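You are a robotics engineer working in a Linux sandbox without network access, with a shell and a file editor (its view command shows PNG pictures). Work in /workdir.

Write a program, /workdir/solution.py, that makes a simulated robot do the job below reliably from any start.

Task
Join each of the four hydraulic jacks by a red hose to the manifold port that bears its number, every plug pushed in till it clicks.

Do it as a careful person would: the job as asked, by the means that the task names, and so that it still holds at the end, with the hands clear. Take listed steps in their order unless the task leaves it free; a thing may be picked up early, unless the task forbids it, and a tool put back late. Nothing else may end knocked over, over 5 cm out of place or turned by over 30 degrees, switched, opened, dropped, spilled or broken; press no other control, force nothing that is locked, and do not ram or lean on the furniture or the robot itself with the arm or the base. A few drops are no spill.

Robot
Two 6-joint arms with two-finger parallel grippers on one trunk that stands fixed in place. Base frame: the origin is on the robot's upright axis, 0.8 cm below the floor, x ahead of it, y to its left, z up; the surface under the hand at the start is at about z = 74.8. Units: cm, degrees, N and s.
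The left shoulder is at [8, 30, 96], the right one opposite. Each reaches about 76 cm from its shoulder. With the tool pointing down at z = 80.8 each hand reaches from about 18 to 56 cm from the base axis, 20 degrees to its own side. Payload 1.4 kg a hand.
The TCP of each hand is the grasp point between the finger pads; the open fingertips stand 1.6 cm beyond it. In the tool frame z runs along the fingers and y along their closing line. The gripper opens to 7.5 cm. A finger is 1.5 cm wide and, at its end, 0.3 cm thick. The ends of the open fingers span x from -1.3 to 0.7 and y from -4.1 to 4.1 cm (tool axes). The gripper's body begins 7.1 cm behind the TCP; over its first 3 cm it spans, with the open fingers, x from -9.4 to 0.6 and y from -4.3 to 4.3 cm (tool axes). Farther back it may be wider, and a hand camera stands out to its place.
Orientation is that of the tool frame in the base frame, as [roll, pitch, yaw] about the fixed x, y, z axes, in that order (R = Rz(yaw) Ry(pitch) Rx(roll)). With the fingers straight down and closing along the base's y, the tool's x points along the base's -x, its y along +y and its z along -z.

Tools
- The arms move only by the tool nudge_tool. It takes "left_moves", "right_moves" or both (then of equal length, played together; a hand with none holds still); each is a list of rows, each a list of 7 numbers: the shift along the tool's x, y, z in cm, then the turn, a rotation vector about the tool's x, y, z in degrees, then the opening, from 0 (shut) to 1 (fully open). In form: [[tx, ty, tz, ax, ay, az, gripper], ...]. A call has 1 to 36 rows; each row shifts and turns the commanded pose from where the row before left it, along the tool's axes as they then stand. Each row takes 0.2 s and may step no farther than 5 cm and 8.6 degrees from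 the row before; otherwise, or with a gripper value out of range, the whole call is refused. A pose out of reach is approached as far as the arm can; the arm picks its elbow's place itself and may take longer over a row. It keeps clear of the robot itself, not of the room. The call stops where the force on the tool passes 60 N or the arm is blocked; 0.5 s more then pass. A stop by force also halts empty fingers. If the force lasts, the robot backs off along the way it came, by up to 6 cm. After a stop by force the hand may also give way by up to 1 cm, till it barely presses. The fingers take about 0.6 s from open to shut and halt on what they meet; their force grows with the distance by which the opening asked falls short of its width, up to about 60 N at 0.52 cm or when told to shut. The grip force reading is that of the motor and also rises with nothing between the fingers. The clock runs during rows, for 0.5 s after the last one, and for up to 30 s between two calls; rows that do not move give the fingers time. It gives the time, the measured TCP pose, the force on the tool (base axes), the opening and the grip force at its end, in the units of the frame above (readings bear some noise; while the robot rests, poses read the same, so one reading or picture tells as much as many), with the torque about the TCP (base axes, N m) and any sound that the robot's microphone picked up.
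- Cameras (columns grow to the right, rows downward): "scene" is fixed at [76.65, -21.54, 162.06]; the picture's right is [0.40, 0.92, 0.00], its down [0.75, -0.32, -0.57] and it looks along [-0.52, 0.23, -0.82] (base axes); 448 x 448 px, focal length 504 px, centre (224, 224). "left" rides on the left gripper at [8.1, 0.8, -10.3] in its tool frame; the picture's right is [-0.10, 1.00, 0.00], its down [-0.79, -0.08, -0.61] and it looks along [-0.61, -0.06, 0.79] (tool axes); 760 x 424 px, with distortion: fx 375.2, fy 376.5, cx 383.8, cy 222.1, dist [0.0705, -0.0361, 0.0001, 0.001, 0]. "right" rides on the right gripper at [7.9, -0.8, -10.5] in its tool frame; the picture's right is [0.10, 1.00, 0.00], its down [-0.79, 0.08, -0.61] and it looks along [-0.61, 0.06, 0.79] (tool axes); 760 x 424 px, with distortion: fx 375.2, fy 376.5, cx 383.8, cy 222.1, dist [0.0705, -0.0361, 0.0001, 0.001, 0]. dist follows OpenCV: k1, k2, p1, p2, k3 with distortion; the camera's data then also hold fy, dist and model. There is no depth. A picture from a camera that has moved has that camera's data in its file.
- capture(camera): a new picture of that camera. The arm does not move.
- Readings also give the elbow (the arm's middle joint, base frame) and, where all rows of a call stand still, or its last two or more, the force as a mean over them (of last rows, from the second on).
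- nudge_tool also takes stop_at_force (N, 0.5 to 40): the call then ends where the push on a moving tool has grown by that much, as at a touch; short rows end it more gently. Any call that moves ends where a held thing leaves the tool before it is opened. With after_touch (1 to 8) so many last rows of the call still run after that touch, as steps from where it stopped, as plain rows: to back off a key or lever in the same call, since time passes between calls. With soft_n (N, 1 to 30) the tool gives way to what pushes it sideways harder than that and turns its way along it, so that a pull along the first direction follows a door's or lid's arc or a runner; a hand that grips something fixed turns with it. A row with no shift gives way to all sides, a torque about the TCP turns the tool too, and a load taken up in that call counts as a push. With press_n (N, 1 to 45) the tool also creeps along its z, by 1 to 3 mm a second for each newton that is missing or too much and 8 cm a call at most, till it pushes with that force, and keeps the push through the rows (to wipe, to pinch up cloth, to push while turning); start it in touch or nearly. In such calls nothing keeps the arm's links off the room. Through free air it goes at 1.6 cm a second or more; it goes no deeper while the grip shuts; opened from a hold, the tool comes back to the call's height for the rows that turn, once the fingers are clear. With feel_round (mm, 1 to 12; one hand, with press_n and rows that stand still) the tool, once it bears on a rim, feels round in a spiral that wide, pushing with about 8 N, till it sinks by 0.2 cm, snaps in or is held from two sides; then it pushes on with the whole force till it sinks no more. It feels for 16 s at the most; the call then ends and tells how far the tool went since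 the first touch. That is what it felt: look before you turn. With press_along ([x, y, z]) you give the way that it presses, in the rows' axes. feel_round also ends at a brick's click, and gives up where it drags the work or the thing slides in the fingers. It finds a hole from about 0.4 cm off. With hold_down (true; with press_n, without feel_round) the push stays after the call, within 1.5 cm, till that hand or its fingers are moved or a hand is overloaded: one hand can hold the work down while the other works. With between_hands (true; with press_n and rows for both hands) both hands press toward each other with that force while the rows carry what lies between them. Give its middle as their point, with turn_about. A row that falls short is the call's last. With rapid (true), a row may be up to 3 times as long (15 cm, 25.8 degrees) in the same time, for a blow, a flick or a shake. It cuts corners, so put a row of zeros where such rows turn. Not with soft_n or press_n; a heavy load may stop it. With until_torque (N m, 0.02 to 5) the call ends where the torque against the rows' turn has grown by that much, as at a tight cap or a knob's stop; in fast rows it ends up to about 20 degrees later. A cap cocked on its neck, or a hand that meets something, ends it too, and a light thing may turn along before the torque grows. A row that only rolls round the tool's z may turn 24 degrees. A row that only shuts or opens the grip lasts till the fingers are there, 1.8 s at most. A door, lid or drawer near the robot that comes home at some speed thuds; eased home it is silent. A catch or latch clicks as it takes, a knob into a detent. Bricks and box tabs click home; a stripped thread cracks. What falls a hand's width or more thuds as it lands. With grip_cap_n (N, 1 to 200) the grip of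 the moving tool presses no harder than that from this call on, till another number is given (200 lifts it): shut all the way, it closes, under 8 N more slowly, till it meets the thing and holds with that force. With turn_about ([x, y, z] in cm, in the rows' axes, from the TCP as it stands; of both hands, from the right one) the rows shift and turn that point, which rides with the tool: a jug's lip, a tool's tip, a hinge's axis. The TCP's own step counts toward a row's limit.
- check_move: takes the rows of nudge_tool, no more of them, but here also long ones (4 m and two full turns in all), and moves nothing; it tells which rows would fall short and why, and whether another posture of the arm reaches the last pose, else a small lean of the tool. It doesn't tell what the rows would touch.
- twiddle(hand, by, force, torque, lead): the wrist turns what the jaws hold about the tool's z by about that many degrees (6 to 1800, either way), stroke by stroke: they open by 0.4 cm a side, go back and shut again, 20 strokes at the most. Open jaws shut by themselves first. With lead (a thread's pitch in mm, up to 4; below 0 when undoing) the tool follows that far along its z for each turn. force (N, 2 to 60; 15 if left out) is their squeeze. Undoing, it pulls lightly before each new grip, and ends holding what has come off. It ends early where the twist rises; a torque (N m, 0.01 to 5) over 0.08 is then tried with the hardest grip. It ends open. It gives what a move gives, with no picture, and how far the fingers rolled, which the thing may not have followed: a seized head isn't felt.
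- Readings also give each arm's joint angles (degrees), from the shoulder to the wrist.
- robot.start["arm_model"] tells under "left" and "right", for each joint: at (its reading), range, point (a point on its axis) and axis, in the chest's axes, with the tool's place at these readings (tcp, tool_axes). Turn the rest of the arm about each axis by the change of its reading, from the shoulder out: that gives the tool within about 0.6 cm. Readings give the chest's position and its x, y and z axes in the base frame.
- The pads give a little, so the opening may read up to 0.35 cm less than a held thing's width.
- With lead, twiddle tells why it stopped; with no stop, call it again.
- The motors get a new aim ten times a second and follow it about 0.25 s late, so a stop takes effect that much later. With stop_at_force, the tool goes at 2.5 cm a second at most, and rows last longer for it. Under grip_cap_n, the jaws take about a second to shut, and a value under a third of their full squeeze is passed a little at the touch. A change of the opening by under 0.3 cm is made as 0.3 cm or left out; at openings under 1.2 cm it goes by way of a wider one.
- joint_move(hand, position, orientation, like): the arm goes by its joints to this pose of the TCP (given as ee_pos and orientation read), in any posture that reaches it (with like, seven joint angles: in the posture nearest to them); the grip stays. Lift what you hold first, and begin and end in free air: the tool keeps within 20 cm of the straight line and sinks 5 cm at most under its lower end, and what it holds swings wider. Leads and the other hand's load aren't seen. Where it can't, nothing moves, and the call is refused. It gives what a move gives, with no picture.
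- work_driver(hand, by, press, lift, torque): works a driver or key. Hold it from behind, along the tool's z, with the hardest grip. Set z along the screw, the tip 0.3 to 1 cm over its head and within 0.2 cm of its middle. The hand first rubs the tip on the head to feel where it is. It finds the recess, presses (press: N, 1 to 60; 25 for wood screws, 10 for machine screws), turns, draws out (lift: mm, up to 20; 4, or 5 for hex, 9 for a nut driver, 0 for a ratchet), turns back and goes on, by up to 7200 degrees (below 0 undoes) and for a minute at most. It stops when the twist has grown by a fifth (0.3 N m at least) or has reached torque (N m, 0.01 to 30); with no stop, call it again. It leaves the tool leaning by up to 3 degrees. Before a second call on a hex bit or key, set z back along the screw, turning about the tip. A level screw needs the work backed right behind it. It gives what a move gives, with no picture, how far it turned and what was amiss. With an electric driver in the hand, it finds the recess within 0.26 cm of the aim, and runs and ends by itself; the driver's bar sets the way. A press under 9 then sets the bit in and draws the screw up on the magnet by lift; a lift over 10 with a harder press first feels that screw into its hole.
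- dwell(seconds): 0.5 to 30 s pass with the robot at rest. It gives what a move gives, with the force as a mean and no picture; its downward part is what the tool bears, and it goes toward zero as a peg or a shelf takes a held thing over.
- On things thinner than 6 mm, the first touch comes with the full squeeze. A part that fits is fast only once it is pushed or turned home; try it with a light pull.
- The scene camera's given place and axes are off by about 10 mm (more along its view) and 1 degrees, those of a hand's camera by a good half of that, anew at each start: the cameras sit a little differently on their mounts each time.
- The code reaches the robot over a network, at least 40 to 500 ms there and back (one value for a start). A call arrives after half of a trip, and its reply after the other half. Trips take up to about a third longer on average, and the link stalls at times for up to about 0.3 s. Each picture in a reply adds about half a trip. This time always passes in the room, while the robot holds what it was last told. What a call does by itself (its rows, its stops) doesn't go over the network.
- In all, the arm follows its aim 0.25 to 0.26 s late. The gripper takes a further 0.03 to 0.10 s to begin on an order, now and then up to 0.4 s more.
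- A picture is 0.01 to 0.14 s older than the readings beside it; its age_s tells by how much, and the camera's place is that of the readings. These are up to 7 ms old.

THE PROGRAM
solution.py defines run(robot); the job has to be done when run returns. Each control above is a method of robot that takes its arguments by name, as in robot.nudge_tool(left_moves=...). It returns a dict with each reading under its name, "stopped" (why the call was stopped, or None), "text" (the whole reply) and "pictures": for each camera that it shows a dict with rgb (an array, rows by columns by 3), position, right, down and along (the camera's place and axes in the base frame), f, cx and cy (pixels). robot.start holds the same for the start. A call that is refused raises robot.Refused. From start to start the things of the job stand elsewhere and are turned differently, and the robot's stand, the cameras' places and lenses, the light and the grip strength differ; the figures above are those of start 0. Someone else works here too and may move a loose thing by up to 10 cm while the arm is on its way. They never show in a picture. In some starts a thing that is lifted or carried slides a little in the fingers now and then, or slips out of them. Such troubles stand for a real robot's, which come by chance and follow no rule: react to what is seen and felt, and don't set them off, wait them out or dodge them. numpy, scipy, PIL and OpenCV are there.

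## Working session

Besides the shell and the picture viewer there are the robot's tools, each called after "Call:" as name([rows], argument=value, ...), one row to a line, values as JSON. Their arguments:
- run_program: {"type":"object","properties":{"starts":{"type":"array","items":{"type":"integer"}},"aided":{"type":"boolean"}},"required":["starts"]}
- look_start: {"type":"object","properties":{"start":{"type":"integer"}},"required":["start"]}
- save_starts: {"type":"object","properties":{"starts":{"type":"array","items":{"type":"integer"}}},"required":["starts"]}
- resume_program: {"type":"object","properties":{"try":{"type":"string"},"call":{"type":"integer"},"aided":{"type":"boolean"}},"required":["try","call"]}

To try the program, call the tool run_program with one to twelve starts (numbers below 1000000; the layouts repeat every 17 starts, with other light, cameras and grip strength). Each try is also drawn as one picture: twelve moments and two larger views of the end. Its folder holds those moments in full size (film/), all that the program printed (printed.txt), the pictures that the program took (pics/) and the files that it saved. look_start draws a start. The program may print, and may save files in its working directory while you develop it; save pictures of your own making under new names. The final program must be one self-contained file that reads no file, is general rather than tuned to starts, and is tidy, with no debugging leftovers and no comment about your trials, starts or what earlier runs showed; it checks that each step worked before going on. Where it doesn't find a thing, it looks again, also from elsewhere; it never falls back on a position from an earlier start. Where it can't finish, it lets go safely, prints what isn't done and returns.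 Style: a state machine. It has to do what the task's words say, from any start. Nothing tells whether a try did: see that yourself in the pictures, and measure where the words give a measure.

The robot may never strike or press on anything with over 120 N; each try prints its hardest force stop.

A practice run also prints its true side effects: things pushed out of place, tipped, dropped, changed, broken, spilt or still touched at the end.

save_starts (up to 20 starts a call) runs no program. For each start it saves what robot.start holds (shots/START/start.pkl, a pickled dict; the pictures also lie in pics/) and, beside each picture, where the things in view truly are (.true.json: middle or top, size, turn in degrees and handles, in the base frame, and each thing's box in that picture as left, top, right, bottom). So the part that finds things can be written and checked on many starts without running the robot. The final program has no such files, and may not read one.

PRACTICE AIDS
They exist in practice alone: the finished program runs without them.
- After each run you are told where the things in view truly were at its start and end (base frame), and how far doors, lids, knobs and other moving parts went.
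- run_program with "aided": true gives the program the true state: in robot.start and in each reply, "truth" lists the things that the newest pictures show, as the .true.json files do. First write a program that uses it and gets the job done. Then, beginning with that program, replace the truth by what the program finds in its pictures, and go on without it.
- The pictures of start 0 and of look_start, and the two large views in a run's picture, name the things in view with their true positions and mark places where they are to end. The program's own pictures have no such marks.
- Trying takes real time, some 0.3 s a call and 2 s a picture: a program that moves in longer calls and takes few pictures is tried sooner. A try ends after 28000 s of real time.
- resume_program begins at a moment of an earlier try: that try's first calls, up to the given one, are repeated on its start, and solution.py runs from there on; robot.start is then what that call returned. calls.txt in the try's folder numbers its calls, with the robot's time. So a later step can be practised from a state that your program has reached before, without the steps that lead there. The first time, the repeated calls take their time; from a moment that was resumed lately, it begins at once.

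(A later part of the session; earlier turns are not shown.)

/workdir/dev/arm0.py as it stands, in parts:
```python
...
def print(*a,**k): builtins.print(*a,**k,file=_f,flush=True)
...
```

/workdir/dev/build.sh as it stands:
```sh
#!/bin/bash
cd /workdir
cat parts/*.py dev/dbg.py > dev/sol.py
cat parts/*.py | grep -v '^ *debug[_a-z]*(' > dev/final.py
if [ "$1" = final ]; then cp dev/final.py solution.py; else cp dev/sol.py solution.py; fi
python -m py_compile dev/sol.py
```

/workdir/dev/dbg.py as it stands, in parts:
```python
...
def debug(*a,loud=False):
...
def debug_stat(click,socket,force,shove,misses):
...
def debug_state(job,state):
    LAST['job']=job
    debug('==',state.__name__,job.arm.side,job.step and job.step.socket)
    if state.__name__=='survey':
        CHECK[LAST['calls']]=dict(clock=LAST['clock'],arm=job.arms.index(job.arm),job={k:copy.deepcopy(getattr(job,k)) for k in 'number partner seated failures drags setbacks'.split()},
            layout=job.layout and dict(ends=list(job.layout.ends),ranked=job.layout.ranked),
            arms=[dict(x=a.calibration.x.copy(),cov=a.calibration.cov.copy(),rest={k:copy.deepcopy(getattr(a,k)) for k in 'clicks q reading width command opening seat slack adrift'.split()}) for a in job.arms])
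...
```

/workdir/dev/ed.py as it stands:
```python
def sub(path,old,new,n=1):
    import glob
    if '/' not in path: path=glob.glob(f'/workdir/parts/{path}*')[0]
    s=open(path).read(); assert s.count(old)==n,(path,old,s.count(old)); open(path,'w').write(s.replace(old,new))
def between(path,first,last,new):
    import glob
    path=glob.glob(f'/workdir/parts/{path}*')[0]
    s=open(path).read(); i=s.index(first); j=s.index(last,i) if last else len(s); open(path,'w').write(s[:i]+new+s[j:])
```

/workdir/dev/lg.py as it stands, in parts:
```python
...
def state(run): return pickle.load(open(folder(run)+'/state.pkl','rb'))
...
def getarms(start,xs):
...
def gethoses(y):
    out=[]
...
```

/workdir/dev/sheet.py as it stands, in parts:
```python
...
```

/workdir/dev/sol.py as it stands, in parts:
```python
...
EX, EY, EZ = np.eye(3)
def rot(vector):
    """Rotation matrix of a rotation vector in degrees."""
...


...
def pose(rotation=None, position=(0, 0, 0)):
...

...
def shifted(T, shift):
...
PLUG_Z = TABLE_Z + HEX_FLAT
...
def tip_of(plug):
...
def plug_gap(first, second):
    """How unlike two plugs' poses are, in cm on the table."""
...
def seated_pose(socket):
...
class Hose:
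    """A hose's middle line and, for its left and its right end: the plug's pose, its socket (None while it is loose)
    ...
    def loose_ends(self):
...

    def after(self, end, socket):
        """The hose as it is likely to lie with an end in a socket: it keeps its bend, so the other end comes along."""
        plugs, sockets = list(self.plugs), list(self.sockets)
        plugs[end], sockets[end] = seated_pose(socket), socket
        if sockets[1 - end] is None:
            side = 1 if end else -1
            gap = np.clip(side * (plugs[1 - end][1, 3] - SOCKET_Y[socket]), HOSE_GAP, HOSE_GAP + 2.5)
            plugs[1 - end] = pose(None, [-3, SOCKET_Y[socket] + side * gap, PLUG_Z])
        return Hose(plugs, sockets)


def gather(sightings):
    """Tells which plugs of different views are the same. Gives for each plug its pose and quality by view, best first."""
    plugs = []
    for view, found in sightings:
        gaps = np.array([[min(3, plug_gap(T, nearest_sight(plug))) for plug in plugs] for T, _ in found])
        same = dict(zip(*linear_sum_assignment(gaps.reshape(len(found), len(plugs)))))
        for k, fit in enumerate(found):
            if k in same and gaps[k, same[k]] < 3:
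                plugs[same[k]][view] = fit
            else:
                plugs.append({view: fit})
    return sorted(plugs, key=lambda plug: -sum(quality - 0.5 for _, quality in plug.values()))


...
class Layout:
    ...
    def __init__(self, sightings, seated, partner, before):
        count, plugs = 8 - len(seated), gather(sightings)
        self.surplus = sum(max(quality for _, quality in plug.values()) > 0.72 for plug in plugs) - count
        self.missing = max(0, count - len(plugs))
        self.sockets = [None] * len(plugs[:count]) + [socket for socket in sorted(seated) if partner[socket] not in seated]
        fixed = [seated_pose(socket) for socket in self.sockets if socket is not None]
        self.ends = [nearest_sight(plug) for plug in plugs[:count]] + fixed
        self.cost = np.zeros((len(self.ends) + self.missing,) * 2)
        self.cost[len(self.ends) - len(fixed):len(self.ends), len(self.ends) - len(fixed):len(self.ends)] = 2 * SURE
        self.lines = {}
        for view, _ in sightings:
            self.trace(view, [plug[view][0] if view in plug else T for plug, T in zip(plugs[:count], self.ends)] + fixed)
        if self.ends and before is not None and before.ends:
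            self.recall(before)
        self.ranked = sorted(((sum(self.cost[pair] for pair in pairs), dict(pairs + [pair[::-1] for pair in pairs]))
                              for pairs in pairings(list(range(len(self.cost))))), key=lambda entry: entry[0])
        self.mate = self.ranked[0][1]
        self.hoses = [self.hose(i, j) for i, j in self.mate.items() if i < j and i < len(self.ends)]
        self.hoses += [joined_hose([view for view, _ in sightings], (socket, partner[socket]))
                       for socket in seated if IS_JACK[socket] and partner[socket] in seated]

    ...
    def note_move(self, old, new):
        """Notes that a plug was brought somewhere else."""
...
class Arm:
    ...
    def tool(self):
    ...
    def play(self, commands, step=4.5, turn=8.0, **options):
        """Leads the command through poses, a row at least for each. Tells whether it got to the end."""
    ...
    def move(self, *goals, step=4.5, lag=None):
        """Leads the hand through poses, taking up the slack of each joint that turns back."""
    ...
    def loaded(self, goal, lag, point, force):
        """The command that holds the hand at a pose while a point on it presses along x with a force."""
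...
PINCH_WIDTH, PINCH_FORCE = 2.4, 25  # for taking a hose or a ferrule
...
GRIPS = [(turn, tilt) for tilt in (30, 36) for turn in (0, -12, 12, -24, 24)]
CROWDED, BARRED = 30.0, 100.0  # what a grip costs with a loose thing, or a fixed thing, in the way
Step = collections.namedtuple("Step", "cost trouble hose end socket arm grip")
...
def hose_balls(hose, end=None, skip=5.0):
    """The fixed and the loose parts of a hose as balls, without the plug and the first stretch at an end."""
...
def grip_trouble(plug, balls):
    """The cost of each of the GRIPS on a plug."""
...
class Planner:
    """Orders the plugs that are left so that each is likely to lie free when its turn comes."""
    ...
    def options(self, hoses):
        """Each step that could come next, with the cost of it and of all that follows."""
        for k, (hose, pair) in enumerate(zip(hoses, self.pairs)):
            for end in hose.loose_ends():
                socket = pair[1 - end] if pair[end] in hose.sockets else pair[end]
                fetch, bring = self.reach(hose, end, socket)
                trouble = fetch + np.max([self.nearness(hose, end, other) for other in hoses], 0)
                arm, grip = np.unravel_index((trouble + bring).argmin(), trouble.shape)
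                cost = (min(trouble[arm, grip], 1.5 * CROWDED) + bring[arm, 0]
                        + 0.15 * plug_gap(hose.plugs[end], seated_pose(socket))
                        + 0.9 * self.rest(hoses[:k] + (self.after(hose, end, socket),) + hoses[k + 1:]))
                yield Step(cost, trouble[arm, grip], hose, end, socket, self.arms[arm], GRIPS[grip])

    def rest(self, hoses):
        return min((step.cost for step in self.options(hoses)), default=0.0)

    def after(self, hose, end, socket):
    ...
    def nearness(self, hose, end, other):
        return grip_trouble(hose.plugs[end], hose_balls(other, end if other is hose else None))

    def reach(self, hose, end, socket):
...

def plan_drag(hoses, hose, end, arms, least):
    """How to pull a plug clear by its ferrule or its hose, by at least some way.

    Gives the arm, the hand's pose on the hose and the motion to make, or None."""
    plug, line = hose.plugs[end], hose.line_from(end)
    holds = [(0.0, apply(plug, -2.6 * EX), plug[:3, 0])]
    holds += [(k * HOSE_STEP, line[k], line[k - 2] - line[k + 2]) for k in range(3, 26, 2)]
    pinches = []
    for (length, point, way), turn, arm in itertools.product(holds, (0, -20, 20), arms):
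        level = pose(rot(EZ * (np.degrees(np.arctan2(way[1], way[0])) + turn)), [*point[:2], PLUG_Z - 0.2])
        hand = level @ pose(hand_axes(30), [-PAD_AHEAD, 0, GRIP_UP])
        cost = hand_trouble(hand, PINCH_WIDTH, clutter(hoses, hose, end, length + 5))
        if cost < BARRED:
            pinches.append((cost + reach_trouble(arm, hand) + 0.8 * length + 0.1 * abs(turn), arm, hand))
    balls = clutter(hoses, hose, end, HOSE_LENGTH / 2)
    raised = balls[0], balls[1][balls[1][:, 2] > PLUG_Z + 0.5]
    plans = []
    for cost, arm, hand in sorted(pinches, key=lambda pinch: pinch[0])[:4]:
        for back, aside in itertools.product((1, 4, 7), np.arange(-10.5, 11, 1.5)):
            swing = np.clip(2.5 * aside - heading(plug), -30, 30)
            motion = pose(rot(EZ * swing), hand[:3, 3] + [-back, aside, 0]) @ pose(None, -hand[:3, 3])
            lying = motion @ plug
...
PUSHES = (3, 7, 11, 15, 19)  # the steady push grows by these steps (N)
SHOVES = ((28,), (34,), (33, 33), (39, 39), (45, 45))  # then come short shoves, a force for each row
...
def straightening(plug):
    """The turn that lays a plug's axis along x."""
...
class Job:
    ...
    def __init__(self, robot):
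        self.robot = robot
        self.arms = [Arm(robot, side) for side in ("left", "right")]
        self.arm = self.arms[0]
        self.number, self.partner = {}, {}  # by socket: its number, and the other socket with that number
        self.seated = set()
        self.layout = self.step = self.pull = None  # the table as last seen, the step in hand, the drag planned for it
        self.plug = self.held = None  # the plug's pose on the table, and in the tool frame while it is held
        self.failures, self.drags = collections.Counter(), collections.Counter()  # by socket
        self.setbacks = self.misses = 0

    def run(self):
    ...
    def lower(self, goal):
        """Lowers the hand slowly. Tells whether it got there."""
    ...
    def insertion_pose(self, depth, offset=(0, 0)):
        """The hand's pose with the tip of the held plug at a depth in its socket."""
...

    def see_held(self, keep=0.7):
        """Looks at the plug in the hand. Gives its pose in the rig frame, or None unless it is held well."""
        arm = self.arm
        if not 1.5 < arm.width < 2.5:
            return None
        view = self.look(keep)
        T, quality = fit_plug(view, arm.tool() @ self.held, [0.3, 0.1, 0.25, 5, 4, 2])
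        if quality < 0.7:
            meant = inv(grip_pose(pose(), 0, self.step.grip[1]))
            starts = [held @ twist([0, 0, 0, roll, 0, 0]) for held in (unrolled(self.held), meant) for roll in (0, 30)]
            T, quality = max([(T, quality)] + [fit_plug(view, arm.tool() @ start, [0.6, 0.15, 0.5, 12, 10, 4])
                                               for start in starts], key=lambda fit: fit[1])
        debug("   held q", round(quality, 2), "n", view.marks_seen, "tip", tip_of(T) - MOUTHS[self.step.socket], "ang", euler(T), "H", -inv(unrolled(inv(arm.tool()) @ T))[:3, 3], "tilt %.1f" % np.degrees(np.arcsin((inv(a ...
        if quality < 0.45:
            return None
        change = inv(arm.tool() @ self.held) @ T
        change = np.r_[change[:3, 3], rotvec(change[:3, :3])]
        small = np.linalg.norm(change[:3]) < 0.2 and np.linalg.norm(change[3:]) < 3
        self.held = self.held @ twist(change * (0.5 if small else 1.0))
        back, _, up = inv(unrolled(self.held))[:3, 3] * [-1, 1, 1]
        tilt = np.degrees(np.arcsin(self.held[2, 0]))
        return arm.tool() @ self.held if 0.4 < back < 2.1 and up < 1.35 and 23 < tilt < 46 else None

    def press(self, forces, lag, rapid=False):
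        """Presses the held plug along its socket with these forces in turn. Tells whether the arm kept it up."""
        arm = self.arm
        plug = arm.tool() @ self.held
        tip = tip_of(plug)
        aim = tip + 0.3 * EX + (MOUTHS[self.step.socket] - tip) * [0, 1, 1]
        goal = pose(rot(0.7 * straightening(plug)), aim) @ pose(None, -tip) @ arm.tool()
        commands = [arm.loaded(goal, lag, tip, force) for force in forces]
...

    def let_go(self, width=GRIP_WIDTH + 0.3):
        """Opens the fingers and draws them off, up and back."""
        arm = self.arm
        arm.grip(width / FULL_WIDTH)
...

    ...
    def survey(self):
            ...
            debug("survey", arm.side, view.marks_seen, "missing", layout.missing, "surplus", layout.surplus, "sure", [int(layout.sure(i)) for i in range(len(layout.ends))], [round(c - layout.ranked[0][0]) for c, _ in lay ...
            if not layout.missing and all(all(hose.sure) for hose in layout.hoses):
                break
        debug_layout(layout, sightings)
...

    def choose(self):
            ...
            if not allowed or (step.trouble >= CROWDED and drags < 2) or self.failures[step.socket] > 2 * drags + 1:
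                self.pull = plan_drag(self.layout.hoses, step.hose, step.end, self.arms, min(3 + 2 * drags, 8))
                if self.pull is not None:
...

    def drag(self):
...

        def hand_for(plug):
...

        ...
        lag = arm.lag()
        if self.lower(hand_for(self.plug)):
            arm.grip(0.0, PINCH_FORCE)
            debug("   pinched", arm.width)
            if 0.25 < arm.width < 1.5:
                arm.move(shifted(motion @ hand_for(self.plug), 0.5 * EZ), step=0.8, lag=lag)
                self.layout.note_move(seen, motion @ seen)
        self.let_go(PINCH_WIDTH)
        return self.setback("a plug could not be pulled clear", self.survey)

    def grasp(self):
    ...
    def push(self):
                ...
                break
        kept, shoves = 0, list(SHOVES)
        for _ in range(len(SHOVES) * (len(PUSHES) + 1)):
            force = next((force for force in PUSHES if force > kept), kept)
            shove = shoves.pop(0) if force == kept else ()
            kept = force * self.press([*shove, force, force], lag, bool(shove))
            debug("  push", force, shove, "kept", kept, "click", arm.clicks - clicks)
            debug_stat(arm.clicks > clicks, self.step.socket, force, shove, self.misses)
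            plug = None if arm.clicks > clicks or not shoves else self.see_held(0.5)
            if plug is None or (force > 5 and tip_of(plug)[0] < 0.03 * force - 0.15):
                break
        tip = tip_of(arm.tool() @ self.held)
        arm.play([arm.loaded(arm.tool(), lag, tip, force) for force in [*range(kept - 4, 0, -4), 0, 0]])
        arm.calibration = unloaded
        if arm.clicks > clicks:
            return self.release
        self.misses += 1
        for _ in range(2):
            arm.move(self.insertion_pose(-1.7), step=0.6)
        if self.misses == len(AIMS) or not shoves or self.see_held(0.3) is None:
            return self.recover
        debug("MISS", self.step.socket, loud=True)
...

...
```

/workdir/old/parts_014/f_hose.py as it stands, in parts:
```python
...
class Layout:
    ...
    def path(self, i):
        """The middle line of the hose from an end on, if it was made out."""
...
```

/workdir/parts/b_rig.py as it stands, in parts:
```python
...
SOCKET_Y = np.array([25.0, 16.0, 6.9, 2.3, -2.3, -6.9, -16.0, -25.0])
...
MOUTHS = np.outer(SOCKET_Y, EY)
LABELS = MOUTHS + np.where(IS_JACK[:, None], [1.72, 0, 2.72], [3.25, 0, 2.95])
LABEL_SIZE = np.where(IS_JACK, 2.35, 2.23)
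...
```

```bash
cd /workdir && python - <<'E'
import sys; sys.path.insert(0,'dev')
from ed import *
sub('b_rig',"[1.72, 0, 2.72], [3.25, 0, 2.95]","[1.74, 0, 2.79], [3.23, 0, 2.96]")
between('f_hose','    def after(self, end, socket):','def gather','''    def after(self, end, socket):
        """The hose as it is likely to lie with an end in a socket. It tries to keep its bend, so a loose other end
        is pulled along where it is left far behind, and pushed on a little where it is in the way."""
        plugs, sockets, sure = list(self.plugs), list(self.sockets), [True, True]
        plugs[end], sockets[end] = seated_pose(socket), socket
        if sockets[1 - end] is None:
            side = 1 if end else -1
            gap = np.interp(side * (plugs[1 - end][1, 3] - SOCKET_Y[socket]),
                            [-6, 0, 3, 6, 11, 20, 28], [-1.3, 2.2, 4.8, 8, 11.5, 17.5, 18.5])
            turn = np.interp(gap, [-1, 5, 9, 12, 15], [-32, -3, 14, 25, 54])
            place = [np.interp(gap, [8, 12, 15], [-2.3, -6, -10]), SOCKET_Y[socket] + side * gap, PLUG_Z]
            plugs[1 - end], sure[1 - end] = pose(rot(EZ * side * turn), place), None
        return Hose(plugs, sockets, sure)


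''')
sub('f_hose','''        self.lines = {}
''','''        places = np.reshape([T[:2, 3] for T in self.ends], (-1, 2))
        self.cost[:len(places), :len(places)] += 0.5 * np.maximum(cdist(places, places) - 18, 0)
        self.lines = {}
''')
between('g_space','                trouble = fetch + np.max(','    def rest(self','''                nearness = np.array([self.nearness(hose, end, other) for other in hoses])
                trouble = fetch + nearness.max(0)
                arm, grip = np.unravel_index((trouble + bring).argmin(), trouble.shape)
                cost = (min(trouble[arm, grip], 0.7 * BARRED) + 15 * (nearness[:, grip] >= CROWDED).sum() + bring[arm, 0]
                        + 0.15 * plug_gap(hose.plugs[end], seated_pose(socket)) + 2 * half_done
                        + 0.97 * self.rest(hoses[:k] + (self.after(hose, end, socket),) + hoses[k + 1:]))
                yield Step(cost, trouble[arm, grip], hose, end, socket, self.arms[arm], GRIPS[grip])

''')
sub('g_space','''        for k, (hose, pair) in enumerate(zip(hoses, self.pairs)):
''','''        half_done = sum(len(hose.loose_ends()) == 1 for hose in hoses)
        for k, (hose, pair) in enumerate(zip(hoses, self.pairs)):
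''')
sub('g_space','''        return grip_trouble(hose.plugs[end], hose_balls(other, end if other is hose else None))
''','''        """What each grip on a plug costs for another hose; a plug that has not been seen may lie a little aside."""
        balls = hose_balls(other, end if other is hose else None)
        asides = (-1.3, 0, 1.3) if hose.sure[end] is None else (0,)
        return np.mean([grip_trouble(shifted(hose.plugs[end], aside * EY), balls) for aside in asides], 0)
''')
sub('g_space',"def plan_drag(hoses, hose, end, arms, least):","def plan_drag(hoses, hose, end, arms, least, shunned):")
sub('g_space',"by at least some way.\n","by at least some way, not at the shunned places.\n")
sub('g_space','''        if cost < BARRED:
            pinches.append(''','''        cost += 20 * sum(np.linalg.norm(hand[:3, 3] - place) < 2.5 for place in shunned)
        if cost < BARRED:
            pinches.append(''')
sub('h_job',"min(3 + 2 * drags, 8))","min(3 + 2 * drags, 8), self.shunned)")
sub('h_job',"        self.setbacks = self.misses = 0\n","        self.shunned = []  # places where the fingers did not get hold of a hose\n        self.setbacks = self.misses = 0\n")
between('h_job','''        if self.lower(hand_for(self.plug)):
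''','        self.let_go(PINCH_WIDTH)','''        if self.lower(hand_for(self.plug)):
            arm.grip(0.0, PINCH_FORCE)
            debug("   pinched", arm.width)
        if 0.25 < arm.width < (1.5 if np.linalg.norm((pinch - seen)[:2, 3]) < 4 else 0.95):
            arm.move(shifted(motion @ hand_for(self.plug), 0.5 * EZ), step=0.8, lag=lag)
            self.layout.note_move(seen, motion @ seen)
        else:
            self.shunned.append(pinch[:3, 3])
''')
sub('h_job','''            if not layout.missing and all(all(hose.sure) for hose in layout.hoses):
''','''            enough = len(sightings) > 1 or self.layout is not None
            if enough and not layout.missing and all(all(hose.sure) for hose in layout.hoses):
''')
sub('h_job','''    def see_held(self, keep=0.7):
        """Looks at the plug in the hand. Gives its pose in the rig frame, or None unless it is held well."""''','''    def see_held(self, keep=0.7, give=0):
        """Looks at the plug in the hand. Gives its pose in the rig frame, or None unless it is held well.

        Under load the pads may give by some more degrees."""''')
sub('h_job',"23 < tilt < 46","23 - give < tilt < 46 + give")
between('h_job','    def press(','    def let_go','''    def press(self, forces, axes, lag):
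        """Presses the held plug along its socket with these forces in turn. Tells whether the arm kept it up."""
        arm = self.arm
        tip = MOUTHS[self.step.socket] + (tip_of(arm.tool() @ self.held)[0] + 0.3) * EX
        goal = pose(axes, tip - axes @ tip_of(self.held))
        commands = [arm.loaded(goal, lag, tip, force) for force in forces]
        return arm.play(commands, 14.9, 25.7, rapid=True) if forces[0] > forces[-1] else arm.play(commands)

''')
between('h_job','        kept, shoves = 0, list(SHOVES)','        tip = tip_of(arm.tool() @ self.held)\n        arm.play','''        kept, shoves = 0, list(SHOVES)
        for _ in range(len(SHOVES) * (len(PUSHES) + 1)):
            if plug is None or (kept > 5 and tip_of(plug)[0] < 0.03 * kept - 0.15):
                break
            if not kept:
                axes, trim = self.insertion_pose(0)[:3, :3], np.zeros(3)
            trim = np.clip(trim + 0.6 * straightening(plug) * (kept > 0), -7, 7)
            force = next((force for force in PUSHES if force > kept), kept)
            shove = shoves.pop(0) if force == kept else ()
            kept = force * self.press([*shove, force, force], rot(trim) @ axes, lag)
            debug("  push", force, shove, "kept", kept, "click", arm.clicks - clicks, "trim", trim)
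            debug_stat(arm.clicks > clicks, self.step.socket, force, shove, self.misses)
            plug = None if arm.clicks > clicks or not shoves else self.see_held(0.5, 6)
''')
sub('h_job','''        self.misses += 1
        for _ in range(2):
            arm.move(self.insertion_pose(-1.7), step=0.6)
''','''        self.misses += 1
        for _ in range(2):
            self.see_held(0.3)
            arm.move(self.insertion_pose(-1.7), step=0.6)
''')
sub('/workdir/dev/dbg.py',"drags setbacks'","drags setbacks shunned'")
E
bash dev/build.sh; cat > dev/t_plan.py <<'E'
import sys,time; sys.path.insert(0,'/workdir/dev')
from lg import *
for a in sys.argv[1:]:
    r,k=a.split(':'); S=state(r); y=S['layouts'][int(k)]; arms=getarms(S['start'],y['x']); partner=list(S['check'].values())[0]['job']['partner']
    t=time.time(); P=Planner(gethoses(y),partner,arms); H=P.hoses; out=[]
    while True:
        o=sorted(P.options(H),key=lambda s:s.cost)
        if not o: break
        s=o[0]; out.append('%d%s:%d'%(s.socket,s.arm.side[0],s.trouble)); H=tuple(P.after(h,s.end,s.socket) if h is s.hose else h for h in H)
    print(a,'%.1fs'%(time.time()-t),*out)
E
python dev/t_plan.py 019_start{2,3,4,5,12}:0 017_start{0,9}:0 019_start1:1
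```

```text
019_start2:0 3.2s 5r:0 6r:0 1l:0 2l:0 3l:0 0l:0 4r:3 7r:0
019_start3:0 3.3s 6r:0 5r:0 1l:0 2l:0 4r:0 7r:0 3l:0 0l:0
019_start4:0 2.7s 6r:0 5r:0 4r:0 7r:0 2l:0 3l:0 0l:0 1l:3
019_start5:0 2.9s 5r:0 6r:0 4r:0 7r:0 2l:0 0l:0 3l:5 1l:0
019_start12:0 3.0s 1l:0 2l:0 6r:0 5r:0 4r:0 7r:0 3l:0 0l:0
017_start0:0 2.8s 6r:11 5r:0 1l:0 2l:0 3l:0 0l:0 7r:0 4r:38
017_start9:0 3.3s 7r:0 4r:0 6r:1 5l:0 1l:0 2l:0 3l:0 0l:0
019_start1:1 2.7s 5r:0 6r:0 2l:42 1l:0 3l:1 0l:0 7r:160
```

```bash
cd /workdir && ls && wc -l parts/*.py && cat parts/h_job.py
```

```text
dev
old
parts
pics
runs
shots
solution.py
start0
v
  126 parts/a_geometry.py
  160 parts/b_rig.py
  170 parts/c_model.py
  147 parts/d_plug.py
   77 parts/e_survey.py
  212 parts/f_hose.py
  150 parts/g_arm.py
  185 parts/g_space.py
  445 parts/h_job.py
 1672 total


# ---------------------------------------------------------------- the job

CARRY_Z = 3.3
# Places to survey from: x, y to the arm's own side and z in the base frame, and the hand's tilt.
STATIONS = (([21, 14, 99], -3), ([33, 24, 96], 0), ([33, 2, 95], 2))
PUSHES = (3, 7, 11, 15, 19)  # the steady push grows by these steps (N)
SHOVES = ((28,), (34,), (33, 33), (39, 39), (45, 45))  # then come short shoves, a force for each row
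AIMS = 0.13 * np.array([(0, 0), (0, 0), (0, -1), (0, 1), (1, 0), (-1, 0)])  # beside the bore's middle, miss by miss
MOST_SETBACKS = 10


class Stuck(Exception):
    """The job cannot be finished."""


def unrolled(held):
    """A held plug's pose in the tool frame without its roll."""
    up = unit(np.cross(held[:3, 0], EY))
    return pose(np.c_[held[:3, 0], np.cross(up, held[:3, 0]), up], held[:3, 3])


def straightening(plug):
    """The turn that lays a plug's axis along x."""
    return np.degrees(np.cross(plug[:3, 0], EX))


class Job:
    """The state machine: each state is a method that gives the next one."""

    def __init__(self, robot):
        self.robot = robot
        self.arms = [Arm(robot, side) for side in ("left", "right")]
        self.number, self.partner = {}, {}  # by socket: its number, and the other socket with that number
        self.seated = set()
        self.layout = self.step = self.pull = None  # the table as last seen, the step in hand, the drag planned for it
        self.plug = self.held = None  # the plug's pose on the table, and in the tool frame while it is held
        self.failures, self.drags = collections.Counter(), collections.Counter()  # by socket
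        self.shunned = []  # places where the fingers did not get hold of a hose
        self.setbacks = self.misses = 0

    def run(self):
        state = self.locate
        try:
            while state is not None:
                debug_state(self, state)
                state = state()
        except (Stuck, self.robot.Refused) as trouble:
            self.give_up(trouble)

    # ---- helpers

    def use(self, arm):
        for other in self.arms:
            if other is not arm:
                other.park()
        self.arm = arm
        return arm

    def look(self, keep=0.0):
        return self.arm.place(self.arm.capture(), self.seated, keep, self.held)

    def setback(self, what, state):
        debug("SETBACK", what, loud=True)
        self.setbacks += 1
        if self.setbacks > MOST_SETBACKS:
            raise Stuck(what)
        return state

    def failure(self, what):
        self.failures[self.step.socket] += 1
        return self.setback(what, self.survey)

    def see_lying(self, near):
        """Looks at the chosen plug; near tells that it has just been seen from close by. Tells whether it shows."""
        view = self.look(0.7 * near)
        T, quality = fit_plug(view, self.plug, [0.3, 0.3, 0.2, 8, 4, 3] if near else [0.6, 0.6, 0.3, 10, 6, 7])
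        if quality < 0.7:
            T, quality = max([(T, quality)] + find_plugs(view, self.plug[:2, 3], (2.5, 2.5)), key=lambda fit: fit[1])
        debug("   lying q", round(quality, 2), view.marks_seen, T[:3, 3], euler(T))
        shows = quality > 0.66 and plug_gap(T, self.plug) < 2.5 and T[2, 3] > PLUG_Z - 0.6
        if shows:
            self.plug = T
        return shows

    def come_over(self, hand_for, width):
        """Steers the open fingers by sight to above a pose that goes with the plug's. Tells whether it was seen."""
        arm = self.arm
        arm.opening = width / FULL_WIDTH
        stands = [shifted(hand_for(self.plug), 3.5 * EZ - EX)]
        stands += [shifted(grip_pose(self.plug, *way), 9 * EZ - 2 * EX) for way in ((0, 5), (35, 15), (-35, 15))]
        for stand in stands:
            if arm.room(stand) > 2 and rig_distance(apply(stand, hand_points(width))) > 0.3:
                arm.travel(shifted(stand, (CRUISE_Z - 2 - stand[2, 3]) * EZ))
                arm.move(stand, step=2)
                if self.see_lying(False):
                    break
        else:
            return False
        if stand is not stands[0]:
            arm.move(shifted(hand_for(self.plug), 7 * EZ - EX))
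        for _ in range(4):
            arm.move(shifted(hand_for(self.plug), 2.6 * EZ), step=1.5)
            self.see_lying(True)
            miss = (hand_for(self.plug) - arm.tool())[:2, 3]
            debug("   miss", miss)
            if np.linalg.norm(miss) < 0.45 and abs(miss @ self.plug[:2, 1]) < 0.2:
                break
        return True

    def lower(self, goal):
        """Lowers the hand slowly. Tells whether it got there."""
        arm = self.arm
        if arm.move(shifted(goal, 0.5 * EZ), step=0.8):
            for _ in range(2):
                arm.move(goal, step=0.6)
                debug("   down", (arm.tool() - goal)[:3, 3])
                if np.linalg.norm((arm.tool() - goal)[:3, 3]) < 0.32:
                    break
        return np.linalg.norm((arm.tool() - goal)[:3, 3]) < 0.7

    def insertion_pose(self, depth, offset=(0, 0)):
        """The hand's pose with the tip of the held plug at a depth in its socket."""
        return pose(None, MOUTHS[self.step.socket] + [depth - NIPPLE_END, *offset]) @ inv(unrolled(self.held))

    def see_held(self, keep=0.7, give=0):
        """Looks at the plug in the hand. Gives its pose in the rig frame, or None unless it is held well.

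        Under load the pads may give by some more degrees."""
        arm = self.arm
        if not 1.5 < arm.width < 2.5:
            return None
        view = self.look(keep)
        T, quality = fit_plug(view, arm.tool() @ self.held, [0.3, 0.1, 0.25, 5, 4, 2])
        if quality < 0.7:
            meant = inv(grip_pose(pose(), 0, self.step.grip[1]))
            starts = [held @ twist([0, 0, 0, roll, 0, 0]) for held in (unrolled(self.held), meant) for roll in (0, 30)]
            T, quality = max([(T, quality)] + [fit_plug(view, arm.tool() @ start, [0.6, 0.15, 0.5, 12, 10, 4])
                                               for start in starts], key=lambda fit: fit[1])
        debug("   held q", round(quality, 2), "n", view.marks_seen, "tip", tip_of(T) - MOUTHS[self.step.socket], "ang", euler(T), "H", -inv(unrolled(inv(arm.tool()) @ T))[:3, 3], "tilt %.1f" % np.degrees(np.arcsin((inv(arm.tool()) @ T)[2, 0])), "w", arm.width)
        if quality < 0.45:
            return None
        change = inv(arm.tool() @ self.held) @ T
        change = np.r_[change[:3, 3], rotvec(change[:3, :3])]
        small = np.linalg.norm(change[:3]) < 0.2 and np.linalg.norm(change[3:]) < 3
        self.held = self.held @ twist(change * (0.5 if small else 1.0))
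        back, _, up = inv(unrolled(self.held))[:3, 3] * [-1, 1, 1]
        tilt = np.degrees(np.arcsin(self.held[2, 0]))
        return arm.tool() @ self.held if 0.4 < back < 2.1 and up < 1.35 and 23 - give < tilt < 46 + give else None

    def press(self, forces, axes, lag):
        """Presses the held plug along its socket with these forces in turn. Tells whether the arm kept it up."""
        arm = self.arm
        tip = MOUTHS[self.step.socket] + (tip_of(arm.tool() @ self.held)[0] + 0.3) * EX
        goal = pose(axes, tip - axes @ tip_of(self.held))
        commands = [arm.loaded(goal, lag, tip, force) for force in forces]
        return arm.play(commands, 14.9, 25.7, rapid=True) if forces[0] > forces[-1] else arm.play(commands)

    def let_go(self, width=GRIP_WIDTH + 0.3):
        """Opens the fingers and draws them off, up and back."""
        arm = self.arm
        arm.grip(width / FULL_WIDTH)
        self.held = None
        arm.move(shifted(arm.tool(), [-0.3, 0, 3]), shifted(arm.tool(), [-2, 0, 7]), step=2)

    def put_down(self, spot):
        """Lays what the hand holds on the table."""
        arm = self.arm
        goal = shifted(grip_pose(spot), [-3 * (arm.width < 1.5), 0, 0.25])
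        arm.travel(shifted(goal, (CARRY_Z - goal[2, 3]) * EZ), CARRY_Z, step=2.5)
        arm.move(shifted(goal, 2 * EZ), step=1.5)
        self.lower(goal)
        self.let_go()
        self.layout.note_move(self.plug, spot)

    def check_seats(self, view, sockets):
        """Strikes off the sockets that a view shows empty or with the plug short of home. Gives those it can't tell."""
        unknown = set()
        for socket in sockets:
            T, quality = socket_plug(view, socket)
            debug("   seated", socket, "q", round(quality, 2), view.marks_seen, tip_of(T) - MOUTHS[socket], euler(T), bore_shows(view, socket))
            if tip_of(T)[0] < SEATED_DEPTH - 0.4 if quality > 0.65 else bore_shows(view, socket):
                self.seated.discard(socket)
            elif quality <= 0.65:
                unknown.add(socket)
        return unknown

    # ---- states

    def locate(self):
        """Finds the rig from each hand's camera, calibrates the arms on it and reads the numbers."""
        votes = np.zeros((8, 4))
        for arm in self.arms[::-1]:
            self.use(arm)
            arm.opening = 1.0
            for position in ([25, 22, 99], [30, 10, 95], [35, 25, 93]):
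                arm.move(arm.from_base(position, 0))
                if arm.calibration.observe_fingers(arm.capture(), arm.seat, arm.width):
                    break
            views = [self.find_rig(arm)]
            for position, tilt, yaw in (([-22, 22, 19], 5, -15), ([-10, 16, 9], 25, -25), ([-10, 14, 7], 30, 15)):
                goal = pose(hand_axes(tilt, arm.sign * yaw), np.multiply(position, [1, arm.sign, 1]))
                if arm.room(goal) > 5:
                    arm.move(goal)
                    view = arm.capture_past_fingers()
                    views.append(arm.place(view, self.seated, first=search_rig(view) if len(views) < 2 else None))
            for view in views:
                for socket, scores in view.numbers.items():
                    votes[socket] += scores - scores.min()
            debug("calib", [v.marks_seen for v in views], arm.calibration.x[:18])
        if (votes.max(1) == 0).any():
            return self.setback("not all numbers could be read", self.locate)
        jacks, ports = (group[linear_sum_assignment(-votes[group].T)[1]].tolist()
                        for group in (np.flatnonzero(IS_JACK), np.flatnonzero(~IS_JACK)))
        self.number = dict(zip(jacks + ports, [1, 2, 3, 4] * 2))
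        self.partner = dict(zip(jacks + ports, ports + jacks))
        debug("partners", jacks, ports)
        return self.survey

    def find_rig(self, arm):
        fresh = arm.calibration
        for position, tilt in (([30, 8, 100], 10), ([28, 18, 101], 12), ([28, 0, 100], 8), ([24, 8, 104], 16)):
            arm.move(arm.from_base(position, tilt))
            view = arm.capture_past_fingers()
            marks = search_rig(view)
            if marks is not None:
                arm.calibration = copy.deepcopy(fresh)
                if arm.place(view, self.seated, first=marks).marks_seen >= 8:
                    return view
                arm.calibration = fresh
        raise Stuck("the jacks and the manifold were not found")

    def survey(self):
        """Finds the loose plugs and follows their hoses, from as many places as it takes to be sure."""
        if len(self.seated) == 8:
            return self.inspect
        sightings = []
        aside = np.random.default_rng(self.setbacks).uniform(-3, 3, 3) * [1, 1, 0] * (self.setbacks > 0)
        arms = sorted(self.arms, key=lambda arm: arm is not self.arm)
        for (position, tilt), arm in itertools.product(STATIONS, arms):
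            self.use(arm).opening = 1.0 if arm.opening > 0.2 else 0.0
            arm.travel(arm.from_base(position + aside, tilt))
            view = arm.place(arm.capture_past_fingers(), self.seated)
            hanging = [socket_plug(view, socket) for socket in self.failures if socket not in self.seated]
            found = distinct(find_plugs(view) + [fit for fit in hanging if fit[1] > 0.72])
            view.hose_cost = hose_map(view, [T for T, _ in found] + [seated_pose(socket) for socket in self.seated])
            sightings.append((view, found))
            layout = Layout(sightings, self.seated, self.partner, self.layout)
            debug("survey", arm.side, view.marks_seen, "missing", layout.missing, "surplus", layout.surplus, "sure", [int(layout.sure(i)) for i in range(len(layout.ends))], [round(c - layout.ranked[0][0]) for c, _ in layout.ranked[1:3]])
            enough = len(sightings) > 1 or self.layout is not None
            if enough and not layout.missing and all(all(hose.sure) for hose in layout.hoses):
                break
        debug_layout(layout, sightings)
        self.layout = layout
        if layout.surplus > 0 and self.seated:
            return self.inspect
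        return self.choose

    def choose(self):
        """Picks the next plug and its socket, and whether the plug has to be pulled clear first."""
        if any(None not in hose.sockets and self.partner[hose.sockets[0]] != hose.sockets[1] for hose in self.layout.hoses):
            return self.setback("a hose seems to join different numbers", self.survey)
        planner = Planner(self.layout.hoses, self.partner, self.arms)
        steps = sorted((step for step in planner.options(planner.hoses) if step.hose.sure[step.end] is not None),
                       key=lambda step: (not step.hose.sure[step.end], step.cost + 6 * self.failures[step.socket]))
        debug("options", [(s.socket, s.arm.side[0], round(s.cost), round(s.trouble), s.grip) for s in steps])
        for step in steps:
            self.step, self.plug, self.misses = step, step.hose.plugs[step.end], 0
            drags, allowed = self.drags[step.socket], step.trouble < BARRED and step.hose.sure[step.end]
            debug("chose", self.plug[:3, 3], round(heading(self.plug)), "for", step.socket)
            if not allowed or (step.trouble >= CROWDED and drags < 2) or self.failures[step.socket] > 2 * drags + 1:
                self.pull = plan_drag(self.layout.hoses, step.hose, step.end, self.arms, min(3 + 2 * drags, 8), self.shunned)
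                if self.pull is not None:
                    return self.drag
            if allowed:
                return self.grasp
        return self.setback("no plug can be got at", self.survey)

    def drag(self):
        """Takes a plug that is hemmed in by its ferrule or its hose, and pulls it clear."""
        arm, pinch, motion = self.pull
        seen = self.plug
        self.drags[self.step.socket] += 1
        self.use(arm)

        def hand_for(plug):
            return shifted(pinch, (plug - seen)[:3, 3] * [1, 1, 0])

        debug("drag", arm.side, pinch[:3, 3], euler(pinch), "to", (motion @ pinch)[:3, 3], euler(motion))
        self.come_over(hand_for, PINCH_WIDTH)
        lag = arm.lag()
        if self.lower(hand_for(self.plug)):
            arm.grip(0.0, PINCH_FORCE)
            debug("   pinched", arm.width)
        if 0.25 < arm.width < (1.5 if np.linalg.norm((pinch - seen)[:2, 3]) < 4 else 0.95):
            arm.move(shifted(motion @ hand_for(self.plug), 0.5 * EZ), step=0.8, lag=lag)
            self.layout.note_move(seen, motion @ seen)
        else:
            self.shunned.append(pinch[:3, 3])
        self.let_go(PINCH_WIDTH)
        return self.setback("a plug could not be pulled clear", self.survey)

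    def grasp(self):
        """Takes the plug by its hexagon, draws it away from the rig and lifts it."""
        step = self.step
        arm, width = self.use(step.arm), grip_width(step.grip[0])
        if not self.come_over(lambda plug: grip_pose(plug, *step.grip), width):
            return self.failure("the plug is no longer where it was")
        goal, lag = grip_pose(self.plug, *step.grip), arm.lag()
        if hand_trouble(shifted(goal, -0.2 * EX), width - 0.4, clutter(self.layout.hoses, step.hose, step.end, 5)) >= BARRED:
            return self.failure("there is no room for the fingers")
        if not self.lower(goal):
            self.let_go(width)
            return self.failure("the fingers did not get down to the plug")
        arm.grip(0.0)
        self.held = inv(grip_pose(pose(), 0, step.grip[1])) @ twist([-0.25, 0, 0, 30 * (arm.width < 1.93), 0, 0])
        back = max(0.5, tip_of(self.plug)[0] + 1.5)
        arm.move(shifted(goal, [-back, 0, 0.4]), shifted(goal, [-back, 0, 3.5]), step=1.2, lag=lag)
        if self.see_held(0.5) is None:
            return self.recover
        return self.carry if can_push(arm, step.socket) else self.hand_over

    def hand_over(self):
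        """Lays the plug where the other arm can take it."""
        self.put_down(free_spot(self.layout.hoses, self.step.hose, self.step.end, self.arms))
        return self.setback("the plug could not be handed over", self.survey)

    def carry(self):
        """Brings the plug before its socket. A hose's first end swings past it, to leave the other end lying clear."""
        arm, step = self.arm, self.step
        side, mate = 1 if step.end else -1, step.hose.plugs[1 - step.end]
        swing = self.insertion_pose(-3.5, (side * 4.5, 2.5))
        if len(step.hose.loose_ends()) == 2 and side * (mate[1, 3] - SOCKET_Y[step.socket]) < 9 and arm.room(swing) > 3:
            arm.travel(swing, CARRY_Z, step=2.5)
        if arm.width > 1.5:
            arm.travel(self.insertion_pose(-2.5, (0, 2.5)), CARRY_Z, step=2.5)
        return self.recover if self.see_held(0.0) is None else self.align

    def align(self):
        """Steers the tip by sight onto the socket's axis, till it stands just before the bore."""
        offset = AIMS[self.misses]
        for depth in (-1.7, -0.9) + (-0.4,) * 6:
            self.arm.move(self.insertion_pose(depth, offset), step=1)
            plug = self.see_held()
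            if plug is None:
                return self.recover
            tip = tip_of(plug) - MOUTHS[self.step.socket]
            if tip[0] > -0.7 and np.linalg.norm(tip[1:] - offset) < 0.11 and np.linalg.norm(straightening(plug)) < 2:
                break
        return self.push

    def push(self):
        """Slides the tip into the bore, then pushes the plug straight in, harder and harder, till it clicks."""
        arm = self.arm
        lag, clicks, unloaded = arm.lag(), arm.clicks, copy.deepcopy(arm.calibration)
        for depth in (0.35, 0.5, 0.5):
            arm.move(self.insertion_pose(depth, AIMS[self.misses]), step=0.4)
            plug = self.see_held()
            if plug is None or tip_of(plug)[0] > 0.25:
                break
        kept, shoves = 0, list(SHOVES)
        for _ in range(len(SHOVES) * (len(PUSHES) + 1)):
            if plug is None or (kept > 5 and tip_of(plug)[0] < 0.03 * kept - 0.15):
                break
            if not kept:
                axes, trim = self.insertion_pose(0)[:3, :3], np.zeros(3)
            trim = np.clip(trim + 0.6 * straightening(plug) * (kept > 0), -7, 7)
            force = next((force for force in PUSHES if force > kept), kept)
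            shove = shoves.pop(0) if force == kept else ()
            kept = force * self.press([*shove, force, force], rot(trim) @ axes, lag)
            debug("  push", force, shove, "kept", kept, "click", arm.clicks - clicks, "trim", trim)
            debug_stat(arm.clicks > clicks, self.step.socket, force, shove, self.misses)
            plug = None if arm.clicks > clicks or not shoves else self.see_held(0.5, 6)
        tip = tip_of(arm.tool() @ self.held)
        arm.play([arm.loaded(arm.tool(), lag, tip, force) for force in [*range(kept - 4, 0, -4), 0, 0]])
        arm.calibration = unloaded
        if arm.clicks > clicks:
            return self.release
        self.misses += 1
        for _ in range(2):
            self.see_held(0.3)
            arm.move(self.insertion_pose(-1.7), step=0.6)
        if self.misses == len(AIMS) or not shoves or self.see_held(0.3) is None:
            return self.recover
        debug("MISS", self.step.socket, loud=True)
        return self.align

    def release(self):
        """Lets go of the plug that has clicked, and sees that it stays."""
        socket = self.step.socket
        self.let_go()
        self.seated.add(socket)
        self.layout.note_move(self.plug, seated_pose(socket))
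        self.check_seats(self.look(), [socket])
        return self.survey if socket in self.seated else self.failure("the plug did not stay in")

    def recover(self):
        """After a poor grip or a slip: lays down what is still held, or opens the empty hand."""
        arm = self.arm
        if arm.width < 0.25:
            self.let_go()
            return self.failure("the plug slipped out of the fingers")
        arm.move(shifted(arm.tool(), min(0, -7 - arm.tool()[0, 3]) * EX), step=1)
        self.put_down(free_spot(self.layout.hoses, self.step.hose, self.step.end, [arm]))
        return self.failure("the plug was not held well")

    def inspect(self):
        """Looks closely at every plug that has been pushed in."""
        before = set(self.seated)
        for pair in ({0, 1}, {2, 3}, {4, 5}, {6, 7}):
            unknown = pair & self.seated
            for aside in (0, 3, -3):
                if unknown:
                    goal = pose(hand_axes(20), [-4, SOCKET_Y[list(pair)].mean() + aside, CRUISE_Z])
                    arm = self.use(max(self.arms, key=lambda arm: min(arm.room(goal), 20) + (arm is self.arm)))
                    arm.opening = 1.0
                    arm.travel(goal)
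                    unknown = self.check_seats(self.look(), unknown)
        if before != self.seated:
            self.failures.update(before - self.seated)
            return self.setback("a plug has come out", self.survey)
        return self.finish if len(self.seated) == 8 else self.choose

    def finish(self):
        """Takes both hands away from the work."""
        for arm in self.arms:
            arm.park()
        print("All four jacks are joined to their ports.")

    def give_up(self, trouble):
        """Tells what is left to do, lays down what is held and takes both hands away."""
        left = [f"{'jack' if IS_JACK[socket] else 'port'} {number}"
                for socket, number in self.number.items() if socket not in self.seated]
        print(f"Not done: {trouble}. Still without a plug: {', '.join(left) if self.number else 'all jacks and ports'}.")
        if self.held is not None:
            self.arm.move(shifted(self.arm.tool(), min(0, -7 - self.arm.tool()[0, 3]) * EX), step=1)
            self.put_down(free_spot(self.layout.hoses, self.step.hose, self.step.end, [self.arm]))
        for arm in self.arms:
            arm.park()


def run(robot):
    Job(robot).run()
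```

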